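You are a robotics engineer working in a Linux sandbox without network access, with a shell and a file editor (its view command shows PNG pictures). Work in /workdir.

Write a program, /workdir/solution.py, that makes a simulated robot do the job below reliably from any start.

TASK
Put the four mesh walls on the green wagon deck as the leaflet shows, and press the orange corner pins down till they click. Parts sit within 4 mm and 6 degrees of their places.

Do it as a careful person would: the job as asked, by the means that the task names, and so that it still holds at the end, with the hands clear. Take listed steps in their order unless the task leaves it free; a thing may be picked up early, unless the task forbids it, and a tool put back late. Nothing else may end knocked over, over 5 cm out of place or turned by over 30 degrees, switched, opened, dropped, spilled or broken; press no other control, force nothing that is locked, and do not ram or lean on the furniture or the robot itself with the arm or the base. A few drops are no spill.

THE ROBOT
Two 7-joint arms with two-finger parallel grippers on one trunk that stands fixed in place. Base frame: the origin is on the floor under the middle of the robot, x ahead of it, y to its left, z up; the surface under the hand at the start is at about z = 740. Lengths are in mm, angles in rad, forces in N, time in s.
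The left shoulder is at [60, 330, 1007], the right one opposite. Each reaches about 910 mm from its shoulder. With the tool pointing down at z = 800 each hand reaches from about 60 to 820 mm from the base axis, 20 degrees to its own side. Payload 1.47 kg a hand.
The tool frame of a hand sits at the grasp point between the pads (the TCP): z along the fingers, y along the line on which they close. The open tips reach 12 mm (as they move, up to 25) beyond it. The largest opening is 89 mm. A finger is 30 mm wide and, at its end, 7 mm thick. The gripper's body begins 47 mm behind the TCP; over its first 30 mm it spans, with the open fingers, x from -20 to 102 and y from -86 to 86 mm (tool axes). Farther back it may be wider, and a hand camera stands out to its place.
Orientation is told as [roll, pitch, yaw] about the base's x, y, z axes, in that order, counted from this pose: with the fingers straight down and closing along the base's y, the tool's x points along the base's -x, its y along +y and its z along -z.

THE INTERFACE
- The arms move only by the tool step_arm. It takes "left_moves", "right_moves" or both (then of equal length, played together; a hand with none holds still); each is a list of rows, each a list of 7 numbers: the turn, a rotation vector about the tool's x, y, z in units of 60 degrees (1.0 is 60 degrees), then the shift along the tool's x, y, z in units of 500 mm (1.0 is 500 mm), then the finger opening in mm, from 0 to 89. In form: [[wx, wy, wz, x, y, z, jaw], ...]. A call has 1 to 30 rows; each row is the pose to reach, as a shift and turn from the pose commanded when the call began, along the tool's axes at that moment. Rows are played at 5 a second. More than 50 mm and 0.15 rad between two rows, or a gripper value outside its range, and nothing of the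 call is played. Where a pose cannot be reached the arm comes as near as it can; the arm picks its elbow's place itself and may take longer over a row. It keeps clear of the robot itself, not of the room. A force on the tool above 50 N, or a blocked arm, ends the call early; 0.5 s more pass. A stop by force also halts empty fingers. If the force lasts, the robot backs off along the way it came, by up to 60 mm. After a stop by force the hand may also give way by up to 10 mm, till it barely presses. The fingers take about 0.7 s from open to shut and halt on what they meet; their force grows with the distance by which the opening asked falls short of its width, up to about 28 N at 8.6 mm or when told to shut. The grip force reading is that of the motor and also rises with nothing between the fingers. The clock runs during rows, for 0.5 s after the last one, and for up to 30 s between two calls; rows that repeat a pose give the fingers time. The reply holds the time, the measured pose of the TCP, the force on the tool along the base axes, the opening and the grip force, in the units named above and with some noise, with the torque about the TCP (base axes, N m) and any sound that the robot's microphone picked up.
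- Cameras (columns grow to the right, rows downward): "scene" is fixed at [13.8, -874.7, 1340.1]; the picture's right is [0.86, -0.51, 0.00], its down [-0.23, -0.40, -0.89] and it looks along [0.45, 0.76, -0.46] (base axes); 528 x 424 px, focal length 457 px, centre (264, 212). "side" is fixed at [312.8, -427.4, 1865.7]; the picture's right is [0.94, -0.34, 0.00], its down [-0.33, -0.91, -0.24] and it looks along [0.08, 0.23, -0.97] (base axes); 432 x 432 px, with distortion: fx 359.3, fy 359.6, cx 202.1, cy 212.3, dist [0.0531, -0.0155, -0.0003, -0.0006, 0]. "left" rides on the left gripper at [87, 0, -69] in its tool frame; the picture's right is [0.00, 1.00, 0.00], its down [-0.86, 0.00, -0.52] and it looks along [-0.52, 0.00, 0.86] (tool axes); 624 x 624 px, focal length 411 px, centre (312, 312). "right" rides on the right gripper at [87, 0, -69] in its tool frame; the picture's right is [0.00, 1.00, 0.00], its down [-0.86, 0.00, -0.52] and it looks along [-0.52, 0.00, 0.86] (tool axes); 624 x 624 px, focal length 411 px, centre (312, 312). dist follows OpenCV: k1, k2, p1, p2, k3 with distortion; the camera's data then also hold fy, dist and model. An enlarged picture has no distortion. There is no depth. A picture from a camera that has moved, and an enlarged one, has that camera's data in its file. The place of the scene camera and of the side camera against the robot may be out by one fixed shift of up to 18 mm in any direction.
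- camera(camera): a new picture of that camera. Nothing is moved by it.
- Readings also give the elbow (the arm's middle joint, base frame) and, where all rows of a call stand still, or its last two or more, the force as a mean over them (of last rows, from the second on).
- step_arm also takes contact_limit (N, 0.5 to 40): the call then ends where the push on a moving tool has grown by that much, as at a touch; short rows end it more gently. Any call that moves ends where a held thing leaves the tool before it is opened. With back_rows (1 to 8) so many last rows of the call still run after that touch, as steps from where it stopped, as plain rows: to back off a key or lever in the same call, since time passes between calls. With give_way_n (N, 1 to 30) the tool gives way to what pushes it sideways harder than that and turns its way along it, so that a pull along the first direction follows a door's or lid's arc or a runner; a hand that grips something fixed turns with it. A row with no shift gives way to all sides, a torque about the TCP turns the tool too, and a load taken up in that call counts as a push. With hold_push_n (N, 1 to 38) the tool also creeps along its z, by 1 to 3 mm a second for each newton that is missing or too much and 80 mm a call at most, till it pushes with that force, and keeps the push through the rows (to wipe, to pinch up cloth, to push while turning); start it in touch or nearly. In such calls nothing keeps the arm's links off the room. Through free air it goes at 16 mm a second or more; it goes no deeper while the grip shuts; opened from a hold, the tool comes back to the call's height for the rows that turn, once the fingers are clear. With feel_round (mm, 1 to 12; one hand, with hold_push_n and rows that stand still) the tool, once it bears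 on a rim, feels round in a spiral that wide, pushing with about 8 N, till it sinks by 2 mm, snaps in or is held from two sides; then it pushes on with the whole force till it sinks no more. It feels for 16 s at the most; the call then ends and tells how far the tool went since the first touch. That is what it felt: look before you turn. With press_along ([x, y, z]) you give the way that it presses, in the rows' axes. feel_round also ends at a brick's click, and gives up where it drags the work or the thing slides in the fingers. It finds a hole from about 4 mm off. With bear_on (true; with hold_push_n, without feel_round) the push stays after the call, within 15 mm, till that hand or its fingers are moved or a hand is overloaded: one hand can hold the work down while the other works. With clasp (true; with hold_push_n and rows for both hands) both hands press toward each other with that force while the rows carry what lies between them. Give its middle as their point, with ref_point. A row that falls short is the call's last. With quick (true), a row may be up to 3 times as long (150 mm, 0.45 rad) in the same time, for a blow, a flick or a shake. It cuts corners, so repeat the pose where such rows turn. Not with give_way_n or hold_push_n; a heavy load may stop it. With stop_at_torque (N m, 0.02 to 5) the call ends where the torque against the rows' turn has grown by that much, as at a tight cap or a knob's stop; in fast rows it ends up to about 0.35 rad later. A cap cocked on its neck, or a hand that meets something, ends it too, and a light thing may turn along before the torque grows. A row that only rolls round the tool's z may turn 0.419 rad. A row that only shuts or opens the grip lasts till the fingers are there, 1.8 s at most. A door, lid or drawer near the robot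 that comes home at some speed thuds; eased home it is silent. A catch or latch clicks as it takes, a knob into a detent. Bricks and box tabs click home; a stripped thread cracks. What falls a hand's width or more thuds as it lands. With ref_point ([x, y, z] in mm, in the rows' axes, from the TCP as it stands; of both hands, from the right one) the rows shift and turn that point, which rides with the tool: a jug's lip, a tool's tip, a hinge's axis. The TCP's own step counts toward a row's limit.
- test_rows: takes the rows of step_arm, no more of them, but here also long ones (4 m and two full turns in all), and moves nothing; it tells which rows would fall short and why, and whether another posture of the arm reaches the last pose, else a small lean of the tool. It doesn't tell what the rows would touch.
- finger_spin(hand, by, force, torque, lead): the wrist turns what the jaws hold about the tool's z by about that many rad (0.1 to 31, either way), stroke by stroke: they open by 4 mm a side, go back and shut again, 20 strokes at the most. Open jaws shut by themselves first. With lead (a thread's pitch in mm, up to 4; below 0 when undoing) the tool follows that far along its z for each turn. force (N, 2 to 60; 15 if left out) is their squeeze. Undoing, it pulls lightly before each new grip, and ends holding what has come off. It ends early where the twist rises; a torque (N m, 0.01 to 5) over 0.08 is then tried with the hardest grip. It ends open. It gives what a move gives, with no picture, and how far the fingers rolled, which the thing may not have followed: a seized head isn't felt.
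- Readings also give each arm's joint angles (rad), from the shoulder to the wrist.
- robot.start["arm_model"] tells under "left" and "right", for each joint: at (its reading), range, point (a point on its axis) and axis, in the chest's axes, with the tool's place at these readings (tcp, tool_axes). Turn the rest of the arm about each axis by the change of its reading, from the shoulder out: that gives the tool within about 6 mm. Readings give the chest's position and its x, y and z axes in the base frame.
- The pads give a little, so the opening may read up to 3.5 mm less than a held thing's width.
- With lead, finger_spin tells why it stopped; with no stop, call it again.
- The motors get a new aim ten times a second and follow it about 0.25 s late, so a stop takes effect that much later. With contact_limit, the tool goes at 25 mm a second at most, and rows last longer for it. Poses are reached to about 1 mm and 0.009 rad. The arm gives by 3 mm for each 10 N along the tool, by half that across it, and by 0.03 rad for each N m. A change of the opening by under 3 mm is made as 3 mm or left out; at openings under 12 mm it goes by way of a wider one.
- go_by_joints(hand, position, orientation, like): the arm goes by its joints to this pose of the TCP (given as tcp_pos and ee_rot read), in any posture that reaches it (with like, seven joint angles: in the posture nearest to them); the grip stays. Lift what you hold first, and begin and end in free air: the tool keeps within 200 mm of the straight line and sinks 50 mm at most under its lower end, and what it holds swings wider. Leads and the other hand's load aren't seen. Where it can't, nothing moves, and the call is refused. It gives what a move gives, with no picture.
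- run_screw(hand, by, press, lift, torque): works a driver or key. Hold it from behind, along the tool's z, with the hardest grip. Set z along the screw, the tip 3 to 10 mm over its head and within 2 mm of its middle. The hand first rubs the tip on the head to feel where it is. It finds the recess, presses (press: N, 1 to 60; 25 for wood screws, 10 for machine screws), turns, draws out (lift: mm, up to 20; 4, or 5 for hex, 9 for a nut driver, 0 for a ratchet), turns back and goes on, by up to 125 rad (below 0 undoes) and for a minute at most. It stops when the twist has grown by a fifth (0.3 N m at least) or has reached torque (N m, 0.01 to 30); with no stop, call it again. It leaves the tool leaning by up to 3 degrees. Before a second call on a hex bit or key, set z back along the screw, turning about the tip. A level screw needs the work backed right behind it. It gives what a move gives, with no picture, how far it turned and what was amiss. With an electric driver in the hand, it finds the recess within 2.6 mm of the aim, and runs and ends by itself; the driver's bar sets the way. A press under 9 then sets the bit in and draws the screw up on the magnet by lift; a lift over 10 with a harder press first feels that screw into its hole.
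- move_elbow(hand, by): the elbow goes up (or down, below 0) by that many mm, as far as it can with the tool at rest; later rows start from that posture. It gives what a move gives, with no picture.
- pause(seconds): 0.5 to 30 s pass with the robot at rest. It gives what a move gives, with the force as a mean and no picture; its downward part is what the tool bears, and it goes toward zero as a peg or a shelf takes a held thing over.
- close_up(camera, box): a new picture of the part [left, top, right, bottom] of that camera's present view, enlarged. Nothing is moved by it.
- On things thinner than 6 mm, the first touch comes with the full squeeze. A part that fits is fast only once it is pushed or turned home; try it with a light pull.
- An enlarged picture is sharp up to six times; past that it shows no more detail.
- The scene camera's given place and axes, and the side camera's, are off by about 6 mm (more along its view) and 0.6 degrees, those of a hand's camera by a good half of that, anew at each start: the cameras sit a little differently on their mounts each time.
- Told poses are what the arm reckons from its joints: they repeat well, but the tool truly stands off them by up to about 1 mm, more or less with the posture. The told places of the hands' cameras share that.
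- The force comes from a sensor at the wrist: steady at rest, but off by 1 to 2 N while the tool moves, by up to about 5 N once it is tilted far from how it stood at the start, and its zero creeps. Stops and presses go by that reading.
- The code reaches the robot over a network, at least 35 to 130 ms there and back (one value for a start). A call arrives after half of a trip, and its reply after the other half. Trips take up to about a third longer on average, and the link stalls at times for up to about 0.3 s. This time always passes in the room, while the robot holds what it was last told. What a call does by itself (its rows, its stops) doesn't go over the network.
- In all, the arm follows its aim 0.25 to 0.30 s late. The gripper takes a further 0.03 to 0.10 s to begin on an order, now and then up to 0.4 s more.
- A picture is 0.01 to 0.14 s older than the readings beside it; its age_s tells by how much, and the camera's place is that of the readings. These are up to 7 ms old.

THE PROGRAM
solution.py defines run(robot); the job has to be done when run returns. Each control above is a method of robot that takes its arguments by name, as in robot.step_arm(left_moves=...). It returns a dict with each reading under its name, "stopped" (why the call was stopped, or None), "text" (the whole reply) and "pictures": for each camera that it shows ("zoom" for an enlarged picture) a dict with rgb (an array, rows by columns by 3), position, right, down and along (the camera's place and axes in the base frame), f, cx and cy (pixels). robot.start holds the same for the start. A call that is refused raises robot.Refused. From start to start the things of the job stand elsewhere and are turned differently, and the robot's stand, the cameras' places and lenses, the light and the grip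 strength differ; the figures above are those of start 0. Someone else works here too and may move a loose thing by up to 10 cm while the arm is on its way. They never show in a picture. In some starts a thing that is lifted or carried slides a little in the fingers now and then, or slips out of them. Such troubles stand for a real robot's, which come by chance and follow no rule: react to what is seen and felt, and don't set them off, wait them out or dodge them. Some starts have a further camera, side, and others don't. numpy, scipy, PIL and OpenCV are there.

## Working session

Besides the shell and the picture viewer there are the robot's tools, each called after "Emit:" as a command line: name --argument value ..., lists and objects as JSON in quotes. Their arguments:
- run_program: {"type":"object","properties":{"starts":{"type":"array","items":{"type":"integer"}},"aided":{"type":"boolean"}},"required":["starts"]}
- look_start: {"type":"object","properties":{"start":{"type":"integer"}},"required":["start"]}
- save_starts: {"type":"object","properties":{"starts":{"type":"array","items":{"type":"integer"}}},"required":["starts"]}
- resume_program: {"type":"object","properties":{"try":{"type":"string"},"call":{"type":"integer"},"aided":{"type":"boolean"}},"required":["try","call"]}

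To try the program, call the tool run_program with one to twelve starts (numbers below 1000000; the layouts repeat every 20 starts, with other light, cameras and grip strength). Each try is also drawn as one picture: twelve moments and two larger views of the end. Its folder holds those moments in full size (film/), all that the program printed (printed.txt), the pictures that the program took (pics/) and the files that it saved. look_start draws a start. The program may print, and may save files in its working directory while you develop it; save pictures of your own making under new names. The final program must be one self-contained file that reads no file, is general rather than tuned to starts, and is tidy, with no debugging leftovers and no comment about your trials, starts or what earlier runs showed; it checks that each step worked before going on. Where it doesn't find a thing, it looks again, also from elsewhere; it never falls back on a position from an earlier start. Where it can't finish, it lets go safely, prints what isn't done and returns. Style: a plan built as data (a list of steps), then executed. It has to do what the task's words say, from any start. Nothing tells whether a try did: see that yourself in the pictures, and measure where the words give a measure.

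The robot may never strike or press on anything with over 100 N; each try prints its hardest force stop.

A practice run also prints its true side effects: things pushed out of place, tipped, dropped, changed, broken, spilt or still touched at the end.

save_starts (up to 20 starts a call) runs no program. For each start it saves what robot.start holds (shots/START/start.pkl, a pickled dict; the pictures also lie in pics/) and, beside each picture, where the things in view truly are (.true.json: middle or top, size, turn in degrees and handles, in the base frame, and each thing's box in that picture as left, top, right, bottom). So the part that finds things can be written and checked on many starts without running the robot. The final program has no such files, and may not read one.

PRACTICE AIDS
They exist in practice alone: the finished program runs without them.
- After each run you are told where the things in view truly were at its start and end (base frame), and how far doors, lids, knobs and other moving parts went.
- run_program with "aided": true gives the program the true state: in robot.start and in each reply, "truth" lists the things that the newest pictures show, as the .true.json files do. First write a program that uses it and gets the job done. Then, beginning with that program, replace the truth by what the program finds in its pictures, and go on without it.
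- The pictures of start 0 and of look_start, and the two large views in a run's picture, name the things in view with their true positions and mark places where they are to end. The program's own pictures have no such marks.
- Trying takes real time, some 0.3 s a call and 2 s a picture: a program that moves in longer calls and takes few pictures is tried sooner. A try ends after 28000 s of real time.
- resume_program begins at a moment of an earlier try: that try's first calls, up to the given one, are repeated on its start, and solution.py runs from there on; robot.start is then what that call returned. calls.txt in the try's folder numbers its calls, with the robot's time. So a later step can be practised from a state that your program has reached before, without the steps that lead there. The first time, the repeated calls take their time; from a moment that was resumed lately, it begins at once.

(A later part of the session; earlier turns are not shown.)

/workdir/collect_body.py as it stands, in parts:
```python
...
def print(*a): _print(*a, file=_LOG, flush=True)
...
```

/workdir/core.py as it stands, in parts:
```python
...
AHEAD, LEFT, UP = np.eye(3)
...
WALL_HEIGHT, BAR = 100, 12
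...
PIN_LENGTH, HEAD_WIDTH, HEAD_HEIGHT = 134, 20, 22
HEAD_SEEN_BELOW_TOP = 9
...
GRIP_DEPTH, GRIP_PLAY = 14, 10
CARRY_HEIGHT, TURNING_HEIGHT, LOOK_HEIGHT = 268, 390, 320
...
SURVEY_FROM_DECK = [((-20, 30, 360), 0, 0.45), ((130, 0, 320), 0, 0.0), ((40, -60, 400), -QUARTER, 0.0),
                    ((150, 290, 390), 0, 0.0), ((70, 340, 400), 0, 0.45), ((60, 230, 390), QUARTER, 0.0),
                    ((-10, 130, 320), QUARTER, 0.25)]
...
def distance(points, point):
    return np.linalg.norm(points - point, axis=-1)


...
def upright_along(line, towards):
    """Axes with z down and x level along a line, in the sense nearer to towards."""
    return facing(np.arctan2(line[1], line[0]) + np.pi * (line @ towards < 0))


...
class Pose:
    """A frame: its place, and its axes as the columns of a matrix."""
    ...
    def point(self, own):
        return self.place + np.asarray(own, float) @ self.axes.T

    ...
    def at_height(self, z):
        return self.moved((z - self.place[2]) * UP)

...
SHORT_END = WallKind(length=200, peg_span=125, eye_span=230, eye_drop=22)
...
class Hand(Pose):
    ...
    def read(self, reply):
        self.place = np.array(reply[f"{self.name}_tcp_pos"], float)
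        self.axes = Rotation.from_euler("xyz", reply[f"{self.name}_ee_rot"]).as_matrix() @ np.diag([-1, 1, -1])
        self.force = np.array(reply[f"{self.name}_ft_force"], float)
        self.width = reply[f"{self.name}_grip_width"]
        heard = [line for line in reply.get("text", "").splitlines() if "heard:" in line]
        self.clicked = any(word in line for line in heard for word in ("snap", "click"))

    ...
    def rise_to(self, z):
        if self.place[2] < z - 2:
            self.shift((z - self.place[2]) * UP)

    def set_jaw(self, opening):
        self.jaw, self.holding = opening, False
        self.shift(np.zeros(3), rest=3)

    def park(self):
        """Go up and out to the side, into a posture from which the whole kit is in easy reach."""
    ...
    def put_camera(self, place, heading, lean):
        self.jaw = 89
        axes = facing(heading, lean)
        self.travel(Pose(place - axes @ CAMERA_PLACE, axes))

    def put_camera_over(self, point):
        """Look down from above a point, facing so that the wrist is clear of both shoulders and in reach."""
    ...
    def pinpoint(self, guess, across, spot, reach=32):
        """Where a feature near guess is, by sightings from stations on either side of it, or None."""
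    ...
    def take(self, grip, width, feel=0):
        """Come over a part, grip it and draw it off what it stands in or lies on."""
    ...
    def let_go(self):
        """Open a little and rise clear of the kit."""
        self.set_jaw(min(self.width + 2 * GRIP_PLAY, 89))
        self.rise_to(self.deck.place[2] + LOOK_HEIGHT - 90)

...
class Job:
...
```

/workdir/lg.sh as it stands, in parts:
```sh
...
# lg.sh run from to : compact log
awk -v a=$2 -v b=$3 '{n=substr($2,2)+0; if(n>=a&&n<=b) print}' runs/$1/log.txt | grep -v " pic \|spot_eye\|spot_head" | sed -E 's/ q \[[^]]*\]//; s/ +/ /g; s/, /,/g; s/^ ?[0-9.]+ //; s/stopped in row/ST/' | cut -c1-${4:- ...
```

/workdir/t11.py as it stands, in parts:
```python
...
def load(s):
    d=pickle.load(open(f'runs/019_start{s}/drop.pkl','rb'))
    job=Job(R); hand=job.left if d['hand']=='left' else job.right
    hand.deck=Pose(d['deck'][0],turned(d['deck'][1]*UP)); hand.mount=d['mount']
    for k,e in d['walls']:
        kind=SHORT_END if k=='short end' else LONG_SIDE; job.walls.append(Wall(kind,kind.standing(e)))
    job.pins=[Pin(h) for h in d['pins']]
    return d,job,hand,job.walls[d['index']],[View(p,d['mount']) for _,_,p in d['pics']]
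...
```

Emit:
run_program --starts '[84,85,86,88,89,90,91,92,94,96,97,98]'

```text
start 84: the program ran to its end; ended at 552 s after 387 calls; force stops 0; side effects: none; picture: runs/026_start84/film.png
truly, at the start (base frame, mm): short mesh end middle [369.0, 285.0, 811.0], turned 0.0 degrees; long mesh side middle [551.0, 220.0, 811.0], turned -90.0 degrees; short mesh end middle [369.0, -285.0, 811.0], turned 0.0 degrees; long mesh side middle [551.0, -220.0, 811.0], turned -90.0 degrees; corner pin middle [308.0, 365.0, 819.0], turned -90.0 degrees; corner pin middle [398.0, 365.0, 819.0], turned -90.0 degrees; corner pin middle [308.0, -365.0, 819.0], turned -90.0 degrees; corner pin middle [398.0, -365.0, 819.0], turned -90.0 degrees; wagon deck middle [374.0, 0.0, 762.0], turned -90.0 degrees; wagon bed kit board middle [403.0, 0.0, 768.0], turned -90.0 degrees
truly, at the end (base frame, mm): short mesh end middle [374.0, 200.0, 813.0], turned 0.0 degrees; long mesh side middle [489.0, 0.0, 813.0], turned -90.0 degrees; short mesh end middle [375.0, -199.0, 813.0], turned 0.0 degrees; long mesh side middle [259.0, 0.0, 813.0], turned -90.0 degrees; corner pin middle [259.0, 200.0, 827.0], turned -90.0 degrees; corner pin middle [489.0, 200.0, 827.0], turned -90.0 degrees; corner pin middle [259.0, -200.0, 827.0], turned -90.0 degrees; corner pin middle [489.0, -200.0, 827.0], turned -81.0 degrees
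The wagon bed is assembled.

start 85: the program ran to its end; ended at 545 s after 391 calls; force stops 0; side effects: none; picture: runs/026_start85/film.png
truly, at the start (base frame, mm): short mesh end middle [419.0, 385.0, 811.0], turned 0.0 degrees; long mesh side middle [601.0, 320.0, 811.0], turned -90.0 degrees; short mesh end middle [419.0, -185.0, 811.0], turned 0.0 degrees; long mesh side middle [601.0, -120.0, 811.0], turned -90.0 degrees; corner pin middle [358.0, 465.0, 819.0], turned -90.0 degrees; corner pin middle [448.0, 465.0, 819.0], turned -90.0 degrees; corner pin middle [358.0, -265.0, 819.0], turned -90.0 degrees; corner pin middle [448.0, -265.0, 819.0], turned -90.0 degrees; wagon deck middle [424.0, 100.0, 762.0], turned -90.0 degrees; wagon bed kit board middle [453.0, 100.0, 768.0], turned -90.0 degrees
truly, at the end (base frame, mm): short mesh end middle [424.0, 300.0, 813.0], turned 0.0 degrees; long mesh side middle [539.0, 100.0, 814.0], turned -90.0 degrees; short mesh end middle [424.0, -100.0, 813.0], turned 0.0 degrees; long mesh side middle [309.0, 100.0, 813.0], turned -90.0 degrees; corner pin middle [309.0, 300.0, 827.0], turned -91.0 degrees; corner pin middle [539.0, 300.0, 827.0], turned -90.0 degrees; corner pin middle [309.0, -100.0, 827.0], turned -90.0 degrees; corner pin middle [539.0, -100.0, 827.0], turned -80.0 degrees
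The wagon bed is assembled.

start 86: the program ran to its end; ended at 627 s after 431 calls; force stops 0; side effects: none; picture: runs/026_start86/film.png
truly, at the start (base frame, mm): short mesh end middle [369.0, 385.0, 811.0], turned 0.0 degrees; long mesh side middle [551.0, 320.0, 811.0], turned -90.0 degrees; short mesh end middle [369.0, -185.0, 811.0], turned 0.0 degrees; long mesh side middle [551.0, -120.0, 811.0], turned -90.0 degrees; corner pin middle [308.0, 465.0, 819.0], turned -90.0 degrees; corner pin middle [398.0, 465.0, 819.0], turned -90.0 degrees; corner pin middle [308.0, -265.0, 819.0], turned -90.0 degrees; corner pin middle [398.0, -265.0, 819.0], turned -90.0 degrees; wagon deck middle [374.0, 100.0, 762.0], turned -90.0 degrees; wagon bed kit board middle [403.0, 100.0, 768.0], turned -90.0 degrees
truly, at the end (base frame, mm): short mesh end middle [374.0, 300.0, 813.0], turned 0.0 degrees; long mesh side middle [489.0, 100.0, 814.0], turned -90.0 degrees; short mesh end middle [374.0, -100.0, 813.0], turned 0.0 degrees; long mesh side middle [259.0, 100.0, 813.0], turned -90.0 degrees; corner pin middle [259.0, 300.0, 827.0], turned -91.0 degrees; corner pin middle [489.0, 300.0, 827.0], turned -90.0 degrees; corner pin middle [259.0, -100.0, 827.0], turned -90.0 degrees; corner pin middle [489.0, -100.0, 827.0], turned -91.0 degrees
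the right short end: it slipped out of the fingers
the near long side: it slipped out of the fingers
The wagon bed is assembled.

start 88: the program ran to its end; ended at 533 s after 392 calls; force stops 0; side effects: none; picture: runs/026_start88/film.png
truly, at the start (base frame, mm): short mesh end middle [419.0, 285.0, 811.0], turned 0.0 degrees; long mesh side middle [601.0, 220.0, 811.0], turned -90.0 degrees; short mesh end middle [419.0, -285.0, 811.0], turned 0.0 degrees; long mesh side middle [601.0, -220.0, 811.0], turned -90.0 degrees; corner pin middle [358.0, 365.0, 819.0], turned -90.0 degrees; corner pin middle [448.0, 365.0, 819.0], turned -90.0 degrees; corner pin middle [358.0, -365.0, 819.0], turned -90.0 degrees; corner pin middle [448.0, -365.0, 819.0], turned -90.0 degrees; wagon deck middle [424.0, 0.0, 762.0], turned -90.0 degrees; wagon bed kit board middle [453.0, 0.0, 768.0], turned -90.0 degrees
truly, at the end (base frame, mm): short mesh end middle [424.0, 200.0, 813.0], turned 0.0 degrees; long mesh side middle [309.0, 0.0, 813.0], turned -90.0 degrees; short mesh end middle [424.0, -200.0, 813.0], turned 0.0 degrees; long mesh side middle [539.0, 0.0, 813.0], turned -90.0 degrees; corner pin middle [309.0, 200.0, 827.0], turned -90.0 degrees; corner pin middle [539.0, 200.0, 827.0], turned -90.0 degrees; corner pin middle [309.0, -200.0, 827.0], turned -90.0 degrees; corner pin middle [539.0, -200.0, 827.0], turned -90.0 degrees
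The wagon bed is assembled.

start 89: the program ran to its end; ended at 528 s after 377 calls; force stops 0; side effects: none; picture: runs/026_start89/film.png
truly, at the start (base frame, mm): short mesh end middle [369.0, 185.0, 811.0], turned 0.0 degrees; long mesh side middle [551.0, 120.0, 811.0], turned -90.0 degrees; short mesh end middle [369.0, -385.0, 811.0], turned 0.0 degrees; long mesh side middle [551.0, -320.0, 811.0], turned -90.0 degrees; corner pin middle [308.0, 265.0, 819.0], turned -90.0 degrees; corner pin middle [398.0, 265.0, 819.0], turned -90.0 degrees; corner pin middle [308.0, -465.0, 819.0], turned -90.0 degrees; corner pin middle [398.0, -465.0, 819.0], turned -90.0 degrees; wagon deck middle [374.0, -100.0, 762.0], turned -90.0 degrees; wagon bed kit board middle [403.0, -100.0, 768.0], turned -90.0 degrees
truly, at the end (base frame, mm): short mesh end middle [374.0, 100.0, 813.0], turned 0.0 degrees; long mesh side middle [259.0, -100.0, 813.0], turned -90.0 degrees; short mesh end middle [375.0, -300.0, 813.0], turned 0.0 degrees; long mesh side middle [489.0, -100.0, 814.0], turned -90.0 degrees; corner pin middle [259.0, 100.0, 827.0], turned -89.0 degrees; corner pin middle [489.0, 100.0, 827.0], turned -90.0 degrees; corner pin middle [259.0, -300.0, 827.0], turned -90.0 degrees; corner pin middle [489.0, -300.0, 827.0], turned -90.0 degrees
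The wagon bed is assembled.

start 90: the program ran to its end; ended at 533 s after 394 calls; force stops 0; side effects: none; picture: runs/026_start90/film.png
truly, at the start (base frame, mm): short mesh end middle [369.0, 385.0, 811.0], turned 0.0 degrees; long mesh side middle [551.0, 320.0, 811.0], turned -90.0 degrees; short mesh end middle [369.0, -185.0, 811.0], turned 0.0 degrees; long mesh side middle [551.0, -120.0, 811.0], turned -90.0 degrees; corner pin middle [308.0, 465.0, 819.0], turned -90.0 degrees; corner pin middle [398.0, 465.0, 819.0], turned -90.0 degrees; corner pin middle [308.0, -265.0, 819.0], turned -90.0 degrees; corner pin middle [398.0, -265.0, 819.0], turned -90.0 degrees; wagon deck middle [374.0, 100.0, 762.0], turned -90.0 degrees; wagon bed kit board middle [403.0, 100.0, 768.0], turned -90.0 degrees
truly, at the end (base frame, mm): short mesh end middle [374.0, 301.0, 813.0], turned 0.0 degrees; long mesh side middle [489.0, 101.0, 813.0], turned -90.0 degrees; short mesh end middle [374.0, -100.0, 813.0], turned 0.0 degrees; long mesh side middle [259.0, 101.0, 813.0], turned -90.0 degrees; corner pin middle [259.0, 300.0, 827.0], turned -89.0 degrees; corner pin middle [489.0, 300.0, 827.0], turned -90.0 degrees; corner pin middle [259.0, -100.0, 827.0], turned -90.0 degrees; corner pin middle [489.0, -100.0, 827.0], turned -89.0 degrees
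The wagon bed is assembled.

start 91: the program ran to its end; ended at 514 s after 380 calls; force stops 0; side effects: none; picture: runs/026_start91/film.png
truly, at the start (base frame, mm): short mesh end middle [369.0, 185.0, 811.0], turned 0.0 degrees; long mesh side middle [551.0, 120.0, 811.0], turned -90.0 degrees; short mesh end middle [369.0, -385.0, 811.0], turned 0.0 degrees; long mesh side middle [551.0, -320.0, 811.0], turned -90.0 degrees; corner pin middle [308.0, 265.0, 819.0], turned -90.0 degrees; corner pin middle [398.0, 265.0, 819.0], turned -90.0 degrees; corner pin middle [308.0, -465.0, 819.0], turned -90.0 degrees; corner pin middle [398.0, -465.0, 819.0], turned -90.0 degrees; wagon deck middle [374.0, -100.0, 762.0], turned -90.0 degrees; wagon bed kit board middle [403.0, -100.0, 768.0], turned -90.0 degrees
truly, at the end (base frame, mm): short mesh end middle [374.0, 100.0, 813.0], turned 0.0 degrees; long mesh side middle [259.0, -100.0, 813.0], turned -90.0 degrees; short mesh end middle [375.0, -300.0, 813.0], turned 0.0 degrees; long mesh side middle [489.0, -99.0, 814.0], turned -90.0 degrees; corner pin middle [259.0, 100.0, 827.0], turned -90.0 degrees; corner pin middle [489.0, 100.0, 827.0], turned -90.0 degrees; corner pin middle [259.0, -300.0, 827.0], turned -90.0 degrees; corner pin middle [489.0, -300.0, 827.0], turned -90.0 degrees
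The wagon bed is assembled.

start 92: the program ran to its end; ended at 560 s after 393 calls; force stops 0; side effects: none; picture: runs/026_start92/film.png
truly, at the start (base frame, mm): short mesh end middle [369.0, 335.0, 811.0], turned 0.0 degrees; long mesh side middle [551.0, 270.0, 811.0], turned -90.0 degrees; short mesh end middle [369.0, -235.0, 811.0], turned 0.0 degrees; long mesh side middle [551.0, -170.0, 811.0], turned -90.0 degrees; corner pin middle [308.0, 415.0, 819.0], turned -90.0 degrees; corner pin middle [398.0, 415.0, 819.0], turned -90.0 degrees; corner pin middle [308.0, -315.0, 819.0], turned -90.0 degrees; corner pin middle [398.0, -315.0, 819.0], turned -90.0 degrees; wagon deck middle [374.0, 50.0, 762.0], turned -90.0 degrees; wagon bed kit board middle [403.0, 50.0, 768.0], turned -90.0 degrees
truly, at the end (base frame, mm): short mesh end middle [374.0, 250.0, 813.0], turned 0.0 degrees; long mesh side middle [489.0, 50.0, 814.0], turned -90.0 degrees; short mesh end middle [375.0, -150.0, 813.0], turned 0.0 degrees; long mesh side middle [259.0, 50.0, 813.0], turned -90.0 degrees; corner pin middle [259.0, 250.0, 827.0], turned -90.0 degrees; corner pin middle [489.0, 250.0, 827.0], turned -90.0 degrees; corner pin middle [259.0, -150.0, 827.0], turned -98.0 degrees; corner pin middle [489.0, -150.0, 827.0], turned -90.0 degrees
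The wagon bed is assembled.

start 94: the program ran to its end; ended at 530 s after 384 calls; force stops 0; side effects: none; picture: runs/026_start94/film.png
truly, at the start (base frame, mm): short mesh end middle [469.0, 335.0, 811.0], turned 0.0 degrees; long mesh side middle [651.0, 270.0, 811.0], turned -90.0 degrees; short mesh end middle [469.0, -235.0, 811.0], turned 0.0 degrees; long mesh side middle [651.0, -170.0, 811.0], turned -90.0 degrees; corner pin middle [408.0, 415.0, 819.0], turned -90.0 degrees; corner pin middle [498.0, 415.0, 819.0], turned -90.0 degrees; corner pin middle [408.0, -315.0, 819.0], turned -90.0 degrees; corner pin middle [498.0, -315.0, 819.0], turned -90.0 degrees; wagon deck middle [474.0, 50.0, 762.0], turned -90.0 degrees; wagon bed kit board middle [503.0, 50.0, 768.0], turned -90.0 degrees
truly, at the end (base frame, mm): short mesh end middle [474.0, 250.0, 813.0], turned 0.0 degrees; long mesh side middle [589.0, 50.0, 813.0], turned -90.0 degrees; short mesh end middle [474.0, -149.0, 813.0], turned 0.0 degrees; long mesh side middle [359.0, 50.0, 813.0], turned -90.0 degrees; corner pin middle [359.0, 250.0, 827.0], turned -90.0 degrees; corner pin middle [589.0, 250.0, 827.0], turned -90.0 degrees; corner pin middle [359.0, -150.0, 827.0], turned -88.0 degrees; corner pin middle [589.0, -150.0, 827.0], turned -90.0 degrees
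The wagon bed is assembled.

start 96: the program ran to its end; ended at 530 s after 386 calls; force stops 0; side effects: none; picture: runs/026_start96/film.png
truly, at the start (base frame, mm): short mesh end middle [469.0, 235.0, 811.0], turned 0.0 degrees; long mesh side middle [651.0, 170.0, 811.0], turned -90.0 degrees; short mesh end middle [469.0, -335.0, 811.0], turned 0.0 degrees; long mesh side middle [651.0, -270.0, 811.0], turned -90.0 degrees; corner pin middle [408.0, 315.0, 819.0], turned -90.0 degrees; corner pin middle [498.0, 315.0, 819.0], turned -90.0 degrees; corner pin middle [408.0, -415.0, 819.0], turned -90.0 degrees; corner pin middle [498.0, -415.0, 819.0], turned -90.0 degrees; wagon deck middle [474.0, -50.0, 762.0], turned -90.0 degrees; wagon bed kit board middle [503.0, -50.0, 768.0], turned -90.0 degrees
truly, at the end (base frame, mm): short mesh end middle [474.0, 150.0, 813.0], turned 0.0 degrees; long mesh side middle [359.0, -50.0, 813.0], turned -90.0 degrees; short mesh end middle [474.0, -250.0, 813.0], turned 0.0 degrees; long mesh side middle [589.0, -49.0, 813.0], turned -90.0 degrees; corner pin middle [359.0, 150.0, 827.0], turned -90.0 degrees; corner pin middle [589.0, 150.0, 827.0], turned -89.0 degrees; corner pin middle [359.0, -250.0, 827.0], turned -90.0 degrees; corner pin middle [589.0, -250.0, 827.0], turned -90.0 degrees
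The wagon bed is assembled.

start 97: the program ran to its end; ended at 738 s after 510 calls; force stops 0; side effects: none; picture: runs/026_start97/film.png
truly, at the start (base frame, mm): short mesh end middle [419.0, 335.0, 811.0], turned 0.0 degrees; long mesh side middle [601.0, 270.0, 811.0], turned -90.0 degrees; short mesh end middle [419.0, -235.0, 811.0], turned 0.0 degrees; long mesh side middle [601.0, -170.0, 811.0], turned -90.0 degrees; corner pin middle [358.0, 415.0, 819.0], turned -90.0 degrees; corner pin middle [448.0, 415.0, 819.0], turned -90.0 degrees; corner pin middle [358.0, -315.0, 819.0], turned -90.0 degrees; corner pin middle [448.0, -315.0, 819.0], turned -90.0 degrees; wagon deck middle [424.0, 50.0, 762.0], turned -90.0 degrees; wagon bed kit board middle [453.0, 50.0, 768.0], turned -90.0 degrees
truly, at the end (base frame, mm): short mesh end middle [424.0, 250.0, 813.0], turned 0.0 degrees; long mesh side middle [539.0, 50.0, 814.0], turned -90.0 degrees; short mesh end middle [424.0, -150.0, 813.0], turned 0.0 degrees; long mesh side middle [309.0, 50.0, 813.0], turned -90.0 degrees; corner pin middle [309.0, 250.0, 827.0], turned -90.0 degrees; corner pin middle [539.0, 250.0, 827.0], turned -90.0 degrees; corner pin middle [307.0, -49.0, 879.0], turned -11.0 degrees; corner pin middle [539.0, -150.0, 827.0], turned -90.0 degrees
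the near right pin: it slipped out of the fingers
the near right pin: it is not seen anywhere
the near right pin: it is not seen anywhere
the near right pin: it is not seen anywhere
the near right pin: it is not seen anywhere
the near right pin: it is not seen anywhere
the near right pin: it is not seen anywhere
the near right pin: it is not seen anywhere
Not done: the near right pin.

start 98: the program ran to its end; ended at 541 s after 381 calls; force stops 0; side effects: none; picture: runs/026_start98/film.png
truly, at the start (base frame, mm): short mesh end middle [369.0, 235.0, 811.0], turned 0.0 degrees; long mesh side middle [551.0, 170.0, 811.0], turned -90.0 degrees; short mesh end middle [369.0, -335.0, 811.0], turned 0.0 degrees; long mesh side middle [551.0, -270.0, 811.0], turned -90.0 degrees; corner pin middle [308.0, 315.0, 819.0], turned -90.0 degrees; corner pin middle [398.0, 315.0, 819.0], turned -90.0 degrees; corner pin middle [308.0, -415.0, 819.0], turned -90.0 degrees; corner pin middle [398.0, -415.0, 819.0], turned -90.0 degrees; wagon deck middle [374.0, -50.0, 762.0], turned -90.0 degrees; wagon bed kit board middle [403.0, -50.0, 768.0], turned -90.0 degrees; wagon bed leaflet middle [846.0, -3.0, 873.0], turned -107.0 degrees
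truly, at the end (base frame, mm): short mesh end middle [374.0, 150.0, 813.0], turned 0.0 degrees; long mesh side middle [259.0, -50.0, 813.0], turned -90.0 degrees; short mesh end middle [374.0, -250.0, 813.0], turned 0.0 degrees; long mesh side middle [489.0, -50.0, 813.0], turned -90.0 degrees; corner pin middle [259.0, 150.0, 827.0], turned -91.0 degrees; corner pin middle [489.0, 150.0, 827.0], turned -90.0 degrees; corner pin middle [259.0, -250.0, 827.0], turned -91.0 degrees; corner pin middle [489.0, -250.0, 827.0], turned -90.0 degrees
The wagon bed is assembled.
```

```bash
cd /workdir && grep -n "STEP\|TROUBLE\|SHORT" runs/026_start97/log.txt | cut -c1-170 | head -40; echo; grep -h "SHORT" runs/026_*/log.txt | cut -c1-170 | head -40
```

```text
48:  60.5 #36 STEP the left short end
104: 123.8 #70 STEP the right short end
163: 178.6 #107 STEP the far long side
221: 235.1 #143 STEP the near long side
282: 301.4 #182 STEP the near left pin
350: 367.2 #231 STEP the far left pin
419: 434.4 #281 STEP the near right pin
634: 671.6 #462 STEP the far right pin

 237.1 #156 SHORT right P([539.0, 73.6, 1128.1] [180.0, 0.0, 90.0]) by [-2. -5. -9.] [-0.01  0.02  0.1 ]
 179.3 #117 SHORT left P([588.9, -23.4, 1128.9] [180.0, 0.0, -90.0]) by [ -4.   9. -14.] [ 0.02  0.02 -0.16]
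 241.3 #161 SHORT right P([588.9, 22.3, 1128.8] [180.0, 0.0, 89.9]) by [ -4.  -9. -13.] [-0.02  0.02  0.15]
```

View /workdir/runs/026_start97/film.png

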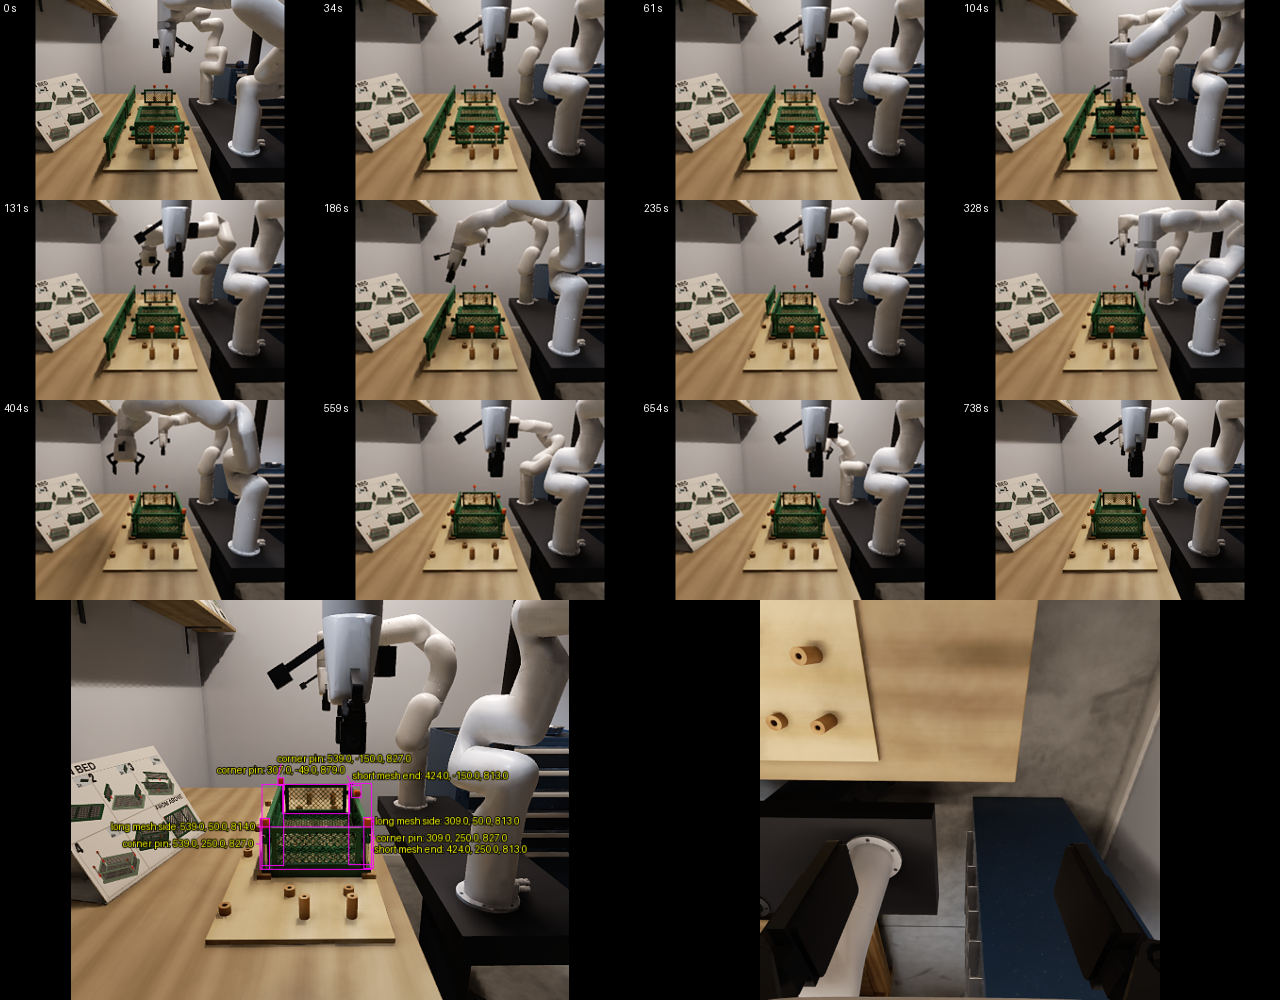

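```bash
cd /workdir && sed -n '419,480p' runs/026_start97/log.txt | grep -v " pic " | sed -E 's/ q \[[^]]*\]//; s/ +/ /g; s/, /,/g; s/stopped in row/ST/' | cut -c1-200; grep -i "thud\|heard" runs/026_start97/log.txt | cut -c1-60,150-300
```

```text
 434.4 #281 STEP the near right pin
 437.5 #282 step r [ 308.6 -257.3 999.7] [-0.004,0.302,1.834] F [0.0,-0.2,0.3] T [0.03,0.01,0.0] w 88.4 
 437.5 #283 spot_head (.,[355.25,-318.46,872.39],32) -> [283.04,304.96]
 439.0 #284 step r [ 369.9 -258.1 999.4] [0.004,0.298,1.835] F [-0.2,0.0,0.8] T [0.02,-0.01,0.01] w 88.4 
 439.0 #285 spot_head (.,[355.25,-318.46,872.39],32) -> [288.53,310.8]
 439.0 #285 pinpoint (.,[355.25,-318.46,872.39],[1.0,-0.0,0.0],.) -> [356.88,-317.22,875.37]
 440.9 #286 step r [ 355.7 -317.6 999.9] [-0.002,0.002,1.567] F [0.0,0.0,0.4] T [-0.01,0.01,0.0] w 40.0 
 442.2 #287 step r [ 356.7 -317. 930.7] [0.001,0.002,1.569] F [0.0,-0.2,0.3] T [0.02,0.0,0.01] w 40.0 
 445.5 #288 step r [ 357.3 -316.7 870.4] [0.001,0.002,1.569] F [0.1,-0.1,0.6] T [0.01,0.0,0.0] w 40.0 
 447.4 #289 step r [ 357.3 -316.8 870.6] [0.002,-0.007,1.569] F [0.3,-0.1,0.8] T [0.01,0.04,0.01] w 19.7 
 447.4 #289 grasp (.,P([356.9,-317.2,870.4] [-180.0,0.0,-90.1]),20,10,0) -> None
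 449.3 #290 step r [ 356.8 -317. 901. ] [0.002,-0.007,1.569] F [0.2,0.0,0.3] T [0.01,0.02,0.0] w 19.7 
 451.0 #291 step r [ 356.9 -316.1 1039. ] [0.002,-0.003,1.569] F [0.4,0.0,0.1] T [0.0,0.06,0.0] w 19.7 
 452.9 #292 step r [ 308.4 -152.7 1039. ] [-0.002,0.0,1.569] F [0.3,-0.1,0.4] T [0.01,0.03,0.01] w 0.0 ST 6 (right hand): the held thing left the tool;
 454.6 #293 step r [ 308.3 -152.6 1038.9] [-0.002,0.0,1.568] F [0.4,-0.2,0.5] T [0.02,0.05,0.01] w 20.0 
 456.1 #294 step r [ 327.1 -254.5 999.3] [0.0,0.299,1.569] F [0.1,0.0,0.5] T [0.0,0.02,0.0] w 88.7 
 456.1 #295 spot_head (.,[356.88,-317.22,875.37],32) -> None
 457.7 #296 step r [ 386.8 -254.5 999.6] [0.0,0.299,1.569] F [0.3,0.3,0.4] T [-0.04,0.05,-0.01] w 88.7 
 457.7 #297 spot_head (.,[356.88,-317.22,875.37],32) -> None
 457.7 #297 pinpoint (.,[356.88,-317.22,875.37],[1.0,-0.0,0.0],.) -> None
 459.8 #298 step r [ 269. -124. 1069.6] [0.002,0.304,1.576] F [0.2,-0.2,0.5] T [0.05,0.04,-0.01] w 88.7 
 461.7 #300 step r [ 269.8 -255.4 1069. ] [-0.003,0.293,1.573] F [0.4,0.0,0.4] T [0.02,0.06,-0.01] w 88.7 
 465.4 #302 step r [ 247.8 -373.1 1070.1] [0.005,-0.005,3.136] F [0.3,0.0,0.7] T [0.0,0.03,0.0] w 88.7 
 467.7 #303 step r [ 225.5 -492. 1069.3] [0.004,0.304,-2.352] F [0.0,0.0,0.4] T [-0.02,0.01,-0.01] w 88.7 
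 469.4 #305 step r [ 313.1 -491.7 1069.5] [0.0,0.3,-2.354] F [0.4,0.0,0.5] T [-0.02,0.08,0.0] w 88.7 
 471.5 #307 step r [ 325.3 -370.7 1069.5] [0.0,0.298,-2.098] F [0.1,-0.2,0.5] T [0.01,0.01,0.0] w 88.7 
 473.4 #309 step r [ 339.8 -248.2 1069.7] [-0.003,0.3,-1.838] F [0.2,-0.3,0.4] T [0.02,0.03,0.01] w 88.7 
 475.1 #311 step r [ 428.8 -247.2 1069.7] [0.002,0.302,-1.826] F [0.2,-0.1,0.5] T [-0.01,0.02,0.01] w 88.7 
 476.9 #313 step r [ 427.1 -378.9 1069.5] [-0.003,0.299,-1.836] F [0.1,0.0,0.4] T [-0.02,0.02,0.0] w 88.7 
 478.8 #315 step r [ 427.7 -507.4 1069.6] [0.005,0.304,-1.831] F [0.1,-0.1,0.5] T [0.0,0.02,0.01] w 88.7 
 478.8 #316 find_heads ([9],P([423.6,47.5,771.2] [0.0,0.0,-0.1]),([537.69,250.02,884.89],[447.25,-318.46,872.39],[307.93,249.05,886.44])) -> ()
 482.3 #317 step r [ 427.7 -507. 1069.5] [0.005,0.304,-1.831] F [0.1,-0.1,0.5] T [-0.01,0.02,0.0] w 88.7 
 484.2 #318 step r [ 309.6 -378.1 999.6] [0.0,0.3,-1.832] F [0.0,-0.1,0.3] T [0.0,0.0,0.01] w 88.7 
 484.2 #319 spot_head (.,[356.88,-317.22,875.37],32) -> None
 485.8 #320 step r [ 371.6 -377.8 999.7] [-0.003,0.292,-1.832] F [0.2,0.0,0.5] T [-0.02,0.02,0.01] w 88.7 
 485.8 #321 spot_head (.,[356.88,-317.22,875.37],32) -> None
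 485.8 #321 pinpoint (.,[356.88,-317.22,875.37],[1.0,-0.0,0.0],.) -> None
 490.3 #322 step r [ 225.3 -142.9 1069.9] [0.0,0.298,2.36] F [0.1,-0.2,0.4] T [0.02,0.03,0.0] w 88.7 
 492.8 #324 step r [ 269.6 -255.1 1070. ] [-0.002,0.298,1.571] F [0.1,-0.1,0.2] T [0.0,0.02,0.0] w 88.7 
 496.5 #326 step r [ 246.7 -373.3 1069.3] [0.002,-0.002,3.138] F [0.2,0.4,0.3] T [-0.06,0.03,0.01] w 88.7 
 498.8 #327 step r [ 225.5 -491.7 1068.9] [0.003,0.302,-2.354] F [0.2,-0.2,0.4] T [0.01,0.03,0.0] w 88.7 
 500.5 #329 step r [ 312.6 -491.6 1069.3] [0.002,0.301,-2.356] F [-0.2,0.0,0.2] T [-0.02,-0.02,-0.01] w 88.7 
 502.4 #331 step r [ 325.6 -371.1 1070.7] [-0.003,0.304,-2.1] F [0.1,0.0,0.4] T [-0.02,0.01,0.0] w 88.7 
 356.8 #223        step l [309.6 249.5 917.5] [0.005, 0.005,1.3]  heard: snap
 423.2 #273        step l [540.6 249.1 917.6] [0.003, 0.0, -1.8]  heard: snap
 726.9 #502        step r [ 538.9 -152.1  917.6] [0.002, -0. 1.0, 2.1]  heard: snap
```

```bash
cd /workdir && awk '/STEP the far right pin/{f=1} f' runs/026_start84/log.txt | grep -v " pic " | sed -E 's/ q \[[^]]*\]//; s/ +/ /g; s/, /,/g; s/stopped in row/ST/' | cut -c1-175
```

```text
 484.7 #336 STEP the far right pin
 487.3 #337 step r [ 337.7 -420.4 1000.2] [0.0,0.302,-2.093] F [0.2,0.5,0.0] T [-0.08,0.03,0.01] w 88.8 
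 487.3 #338 spot_head (.,[398.78,-366.42,872.19],32) -> [289.37,284.71]
 488.9 #339 step r [ 397.8 -420.8 999.5] [0.0,0.302,-2.093] F [-0.1,0.6,0.2] T [-0.1,-0.03,-0.01] w 88.8 
 488.9 #340 spot_head (.,[398.78,-366.42,872.19],32) -> [292.07,282.61]
 488.9 #340 pinpoint (.,[398.78,-366.42,872.19],[1.0,0.0,0.0],.) -> [397.82,-365.53,875.25]
 491.6 #341 step r [ 397.4 -393.1 999.6] [0.005,0.0,3.136] F [-0.1,0.5,0.1] T [-0.08,-0.01,0.02] w 39.7 
 495.1 #342 step r [ 397.6 -365.6 1000.2] [0.0,0.0,1.571] F [0.0,0.5,0.0] T [-0.08,0.0,0.01] w 39.7 
 496.3 #343 step r [ 397.7 -365.8 930.9] [0.0,0.0,1.571] F [0.1,0.6,0.3] T [-0.1,0.02,0.01] w 39.7 
 499.8 #344 step r [ 398.3 -364.7 869.8] [0.0,0.0,1.571] F [0.0,0.4,0.0] T [-0.07,0.0,0.01] w 39.7 
 500.8 #345 step r [ 398.4 -364.8 869.9] [0.0,0.0,1.571] F [0.1,0.4,0.2] T [-0.08,0.01,0.01] w 39.7 
 501.9 #346 step r [ 397.6 -366. 869.8] [0.0,0.0,1.571] F [0.0,0.6,0.3] T [-0.1,-0.01,0.0] w 39.7 
 503.7 #347 step r [ 397.6 -366. 869.8] [0.0,0.0,1.571] F [-0.1,0.6,0.5] T [-0.11,0.01,0.0] w 19.7 
 503.7 #347 grasp (.,P([397.8,-365.5,870.2] [180.0,0.0,-90.0]),20,10,0) -> None
 505.5 #348 step r [ 397.2 -366.2 899.9] [-0.002,0.0,1.571] F [0.5,0.2,-0.3] T [-0.04,0.0,0.01] w 19.7 
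 507.2 #349 step r [ 397.3 -366.3 1040. ] [0.0,0.0,1.571] F [0.1,0.4,0.0] T [-0.08,0.01,0.0] w 19.2 
 509.0 #350 step r [ 489.2 -199.6 1039.9] [0.0,0.0,1.571] F [-0.1,0.4,-0.1] T [-0.07,-0.03,0.01] w 19.2 
 509.0 #351 held_pin_reach (.,.) -> 116.60
 511.2 #352 step r [ 488.7 -199.2 1007.4] [0.0,0.0,1.571] F [0.2,0.4,-0.1] T [-0.07,0.02,0.01] w 19.2 
 512.3 #353 step r [ 488.9 -199.3 1007.8] [0.0,0.0,1.571] F [0.1,0.4,0.0] T [-0.06,0.01,0.01] w 19.2 
 512.3 #354 held_pin_reach (.,.) -> 116.80
 512.3 #354 spot_tip (.,[488.9,-199.3,891.0]) -> [488.9,-199.3,891.0]
 512.3 #354 spot_eye (.,[488.81,-199.73,871.43],5) -> [299.94,89.42]
 513.6 #355 step r [ 488.9 -200.9 1000.7] [0.0,0.0,1.571] F [0.0,0.5,0.1] T [-0.08,0.01,0.01] w 19.2 
 517.0 #356 step r [ 489. -201. 939.6] [-0.002,0.0,1.571] F [0.6,0.1,-4.3] T [-0.04,-0.09,0.0] w 19.2 ST 14 (right hand): the force on the tool change
 517.0 #357 held_pin_reach (.,.) -> 116.00
 517.0 #357 thread_pin (.,.,P([488.8,-199.7,871.4] [180.0,0.0,-90.0])) -> None
 519.6 #358 step r [ 489.2 -201. 939.9] [0.0,0.0,1.571] F [0.1,0.2,0.3] T [-0.05,0.02,0.0] w 38.9 
 520.8 #359 step r [ 489. -201.2 1003.3] [0.0,0.0,1.571] F [0.0,0.5,0.2] T [-0.09,-0.01,0.01] w 38.9 
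 522.2 #360 step r [ 458.5 -136.3 1049.8] [0.001,0.295,1.574] F [0.2,0.4,-0.1] T [-0.06,0.03,0.0] w 88.3 
 522.2 #361 spot_head (.,[488.81,-199.73,951.43],32) -> [306.26,296.93]
 523.6 #362 step r [ 518.6 -137.7 1049.6] [-0.002,0.304,1.572] F [-0.1,0.5,0.2] T [-0.08,-0.01,0.01] w 88.3 
 523.6 #363 spot_head (.,[488.81,-199.73,951.43],32) -> [287.06,293.25]
 523.6 #363 pinpoint (.,[488.81,-199.73,951.43],[1.0,0.0,0.0],.) -> [488.93,-200.12,947.23]
 525.1 #364 step r [ 488.9 -199.4 1050.2] [0.0,0.002,1.569] F [0.4,0.6,0.0] T [-0.1,0.05,0.0] w 0.0 
 526.4 #365 step r [ 488. -199.8 991.5] [0.0,0.002,1.571] F [0.2,0.6,0.3] T [-0.11,0.03,0.01] w 0.0 
 527.4 #366 step r [ 488.8 -199.3 992.7] [0.0,0.002,1.571] F [0.1,0.6,0.0] T [-0.1,0.02,0.01] w 0.0 
 528.9 #367 step r [ 489.1 -199.5 980.4] [0.0,0.002,1.571] F [0.2,0.6,0.2] T [-0.1,0.03,0.02] w 0.0 ST 4 (right hand): the force on the tool changed
 529.9 #368 step r [ 490.9 -199.6 976.8] [-0.003,0.002,1.571] F [0.2,0.4,4.4] T [-0.07,0.0,0.02] w 0.0 
 531.0 #369 step r [ 490.2 -199.3 974.5] [-0.007,-0.001,1.571] F [0.1,0.6,10.6] T [-0.07,-0.02,0.02] w 0.0 
 532.0 #370 step r [ 489.5 -199.2 970.2] [-0.011,-0.003,1.571] F [0.2,0.4,13.6] T [-0.08,-0.03,0.02] w 0.0 
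 533.0 #371 step r [ 489.3 -199.1 964.4] [-0.004,-0.005,1.571] F [0.3,0.3,13.6] T [-0.08,-0.05,0.01] w 0.0 
 534.1 #372 step r [ 489.1 -199.2 958.6] [-0.004,-0.005,1.571] F [0.1,0.5,13.7] T [-0.12,-0.1,0.01] w 0.0 
 535.1 #373 step r [ 489.5 -200. 952.3] [-0.002,0.0,1.571] F [0.3,0.4,13.4] T [-0.09,-0.06,0.02] w 0.0 
 536.2 #374 step r [ 489.1 -200.3 946.4] [-0.002,0.0,1.569] F [0.4,0.4,13.7] T [-0.1,-0.06,0.02] w 0.0 
 537.2 #375 step r [ 489.1 -199.1 940.6] [-0.002,0.002,1.569] F [0.8,0.0,13.6] T [-0.12,-0.05,0.01] w 0.0 
 538.2 #376 step r [ 489.1 -199.5 934. ] [-0.002,0.0,1.571] F [0.8,0.0,13.8] T [-0.09,-0.03,0.02] w 0.0 
 539.3 #377 step r [ 488.8 -199.4 928.5] [-0.002,0.0,1.569] F [0.9,0.1,13.9] T [-0.09,-0.05,0.02] w 0.0 
 540.3 #378 step r [ 489.2 -199.5 922.5] [-0.002,0.0,1.571] F [0.7,0.0,13.6] T [-0.08,-0.07,0.02] w 0.0 
 541.4 #379 step r [ 489.9 -200.3 917.8] [-0.003,0.0,1.569] F [-0.1,-0.4,16.4] T [-0.09,-0.06,0.0] w 0.0 heard: snap
 542.4 #380 step r [ 490.4 -200.3 917.8] [-0.002,0.002,1.569] F [-3.2,-1.3,23.0] T [-0.13,0.03,0.02] w 0.0 
 542.4 #380 press_pin (.,.,956.23,P([488.8,-199.7,871.4] [180.0,0.0,-90.0])) -> True
 543.8 #381 step r [ 485.2 -200.4 1005.5] [0.01,0.002,1.571] F [0.0,0.4,0.1] T [-0.06,-0.01,0.01] w 0.0 
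 545.3 #382 step r [ 458.9 -136.8 1000.6] [-0.002,0.297,1.576] F [0.0,0.4,0.2] T [-0.06,0.0,0.01] w 88.8 
 545.3 #383 spot_head (.,[488.81,-199.73,884.8],32) -> [300.36,288.17]
 546.6 #384 step r [ 518.4 -137.3 999.7] [0.005,0.301,1.573] F [-0.2,0.4,0.1] T [-0.07,-0.03,0.02] w 88.8 
 546.6 #385 spot_head (.,[488.81,-199.73,884.8],32) -> [291.85,289.51]
 546.6 #385 pinpoint (.,[488.81,-199.73,884.8],[1.0,0.0,0.0],.) -> [488.74,-200.69,884.63]
 546.6 #385 carry_out (.,the far right pin) -> True
 548.0 #386 step r [ 519. -137.4 1070. ] [0.003,0.299,1.573] F [0.0,0.5,0.1] T [-0.07,0.0,0.02] w 88.8 
 552.0 #387 go_b r [ 379.5 -520.1 1100.2] [-0.002,0.0,-3.141] F [0.1,0.7,0.2] T [-0.11,0.01,0.01] w 88.8 
```

```bash
cd /workdir
python3 - <<'E'
import json,glob,numpy as np
from PIL import Image
P=np.array([307,-49,879.]); out=[]
for f in sorted(glob.glob('runs/026_start97/pics/*_right.json')):
    j=json.load(open(f)); n=int(f.split('/')[-1][:3])
    if n<340: continue
    d=P-j['position']; x,y,z=[d@np.array(j[k]) for k in ('right','down','along')]
    u,v=312+411*x/z,312+411*y/z
    if z>0 and 100<u<520 and 60<v<400: out.append((n,f,u,v))
print([(o[0],int(o[2]),int(o[3])) for o in out])
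W=Image.new('RGB',(1248,624))
for i,o in enumerate(out[:2]): W.paste(Image.open(o[1].replace('json','png')),(624*i,0))
W.save('v/a.png')
E
```

```text
[(366, 134, 312), (391, 132, 312), (416, 137, 315), (441, 131, 313), (466, 134, 311), (491, 134, 313)]
```

View /workdir/v/a.png

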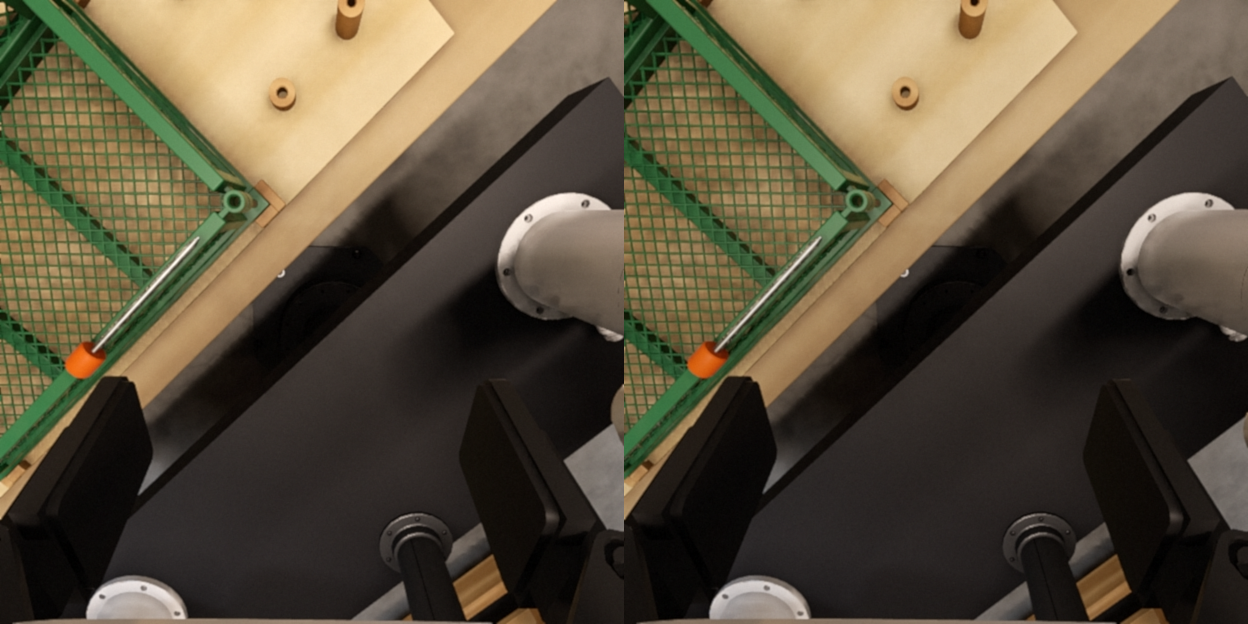

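```bash
cd /workdir && df -h . | tail -1 && cat > pindrops.py <<'E'


# ======== practice only: drop every pin on purpose and record how it lands ========
_S = {"drops": []}
def _truth(r):
    T = r["truth"]; T = T["things"] if isinstance(T, dict) else T
    return [dict(centre=t["centre"], yaw=t["yaw"], tilt=t["tilt"]) for t in T if "pin" in t["name"]]
def _pic(hand):
    r = hand.robot.camera(camera=hand.name); p = dict(r["pictures"][hand.name])
    p["rgb"] = cv2.imencode(".png", np.asarray(p["rgb"], np.uint8))[1]
    return p, _truth(r)
def _rows(hand, shift, k):
    count = int(np.ceil(np.linalg.norm(shift) / 40)); whole = np.append(np.zeros(3), shift @ hand.axes / 500)
    rows = [[*(whole * min(row / count, 1)).tolist(), 0 if row <= k * (count + 1) else 27] for row in range(1, count + 2)]
    hand.read(hand.robot.step_arm(**{f"{hand.name}_moves": rows}))
def _lock(self, hand, pin, corner):
    rng = _S["rng"]
    place = hand.deck.point(corner + WALL_HEIGHT * UP)
    eye = Pose(place, upright_along(hand.deck.axes[:, 1], place - hand.deck.place))
    head = hand.pinpoint(pin.head, hand.deck.axes[:, 0], spot_head)
    if head is None: return True
    hand.take(Pose(head + (HEAD_SEEN_BELOW_TOP - GRIP_DEPTH) * UP, eye.axes), HEAD_WIDTH)
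    hand.holding = False
    mode, k = rng.random(), rng.random()
    if mode < 0.25: _rows(hand, (hand.deck.place[2] + CARRY_HEIGHT - hand.place[2]) * UP + rng.normal(0, 1.5, 3), 0.3 + 0.7 * k)
    else:
        hand.rise_to(hand.deck.place[2] + CARRY_HEIGHT)
        _rows(hand, eye.at_height(hand.place[2]).place - hand.place, k)
    hand.set_jaw(27); call, where = _N[0], hand.place.copy()
    hand.let_go()
    seen = {}
    for p in ((where + head) / 2, where + [80, 0, 0]):
        hand.put_camera_over(np.append(p[:2], 1000))
        for t in _pic(hand)[1]: seen[tuple(t["centre"])] = t
    _S["drops"].append(dict(call=call, where=where, mode=mode, k=k, hand=hand.name, mount=hand.mount, deck=(hand.deck.place, hand.deck.axes), holder=head, corner=place))
    old = [np.array(c) for c in _S.setdefault("old", [])]
    new = [t for t in seen.values() if t["tilt"] and all(distance(np.array(t["centre"]), c) > 6 for c in old)]
    print(hand.name, "mode %.2f k %.2f call %d" % (mode, k, call), [((np.array(t["centre"]) - hand.deck.place).round().tolist(), t["tilt"]) for t in new])
    _S["old"] += [t["centre"] for t in new]
    if new:
        c = np.array(new[0]["centre"]); pics = []
        for off in ((-90, -90), (-90, 90), (0, 0), (90, 90), (90, -90)):
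            hand.put_camera_over(np.append(c[:2] + off + rng.normal(0, 5, 2), c[2]))
            pics.append(_pic(hand))
        _S["drops"][-1].update(truth=new[0], pics=pics)
    _S["job"] = self
    return True
Job.lock_corner = _lock
_run2 = run
def run(robot):
    _S["rng"] = np.random.default_rng(int(np.asarray(robot.start["pictures"]["scene"]["rgb"]).sum()))
    _run2(robot)
    job, surveys = _S["job"], {}
    for hand in job.hands:
        surveys[hand.name] = []
        for place, heading, lean in SURVEY_FROM_DECK:
            hand.put_camera(hand.deck.place + np.array(place) * hand.mirror, heading * hand.side, lean)
            surveys[hand.name].append(_pic(hand))
        hand.park()
    _pk.dump(dict(drops=_S["drops"], surveys=surveys, walls=[(w.kind is SHORT_END, w.pose.place, w.pose.axes) for w in job.walls]), open("pindrops.pkl", "wb"))
E
python3 - <<'E'
import json,glob
f=glob.glob('/workdir/shots/0/**/*left.true.json',recursive=True)[0]
j=json.load(open(f)); T=j['things'] if isinstance(j,dict) else j
print([t for t in T if 'pin' in str(t)][:1])
E
cat core.py devtail.py pindrops.py > solution.py && python3 -c "import ast;ast.parse(open('solution.py').read())" && echo ok
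```

```text
/dev/vda        252G  5.0G   77G   7% /
[{'name': 'corner pin', 'centre': [358.0, 265.0, 819.0], 'size': [20.0, 20.0, 134.0], 'yaw': -90.0, 'tilt': 0, 'foot_top_z': [752.0, 885.0], 'box': [497, 146, 562, 186]}]
ok
```

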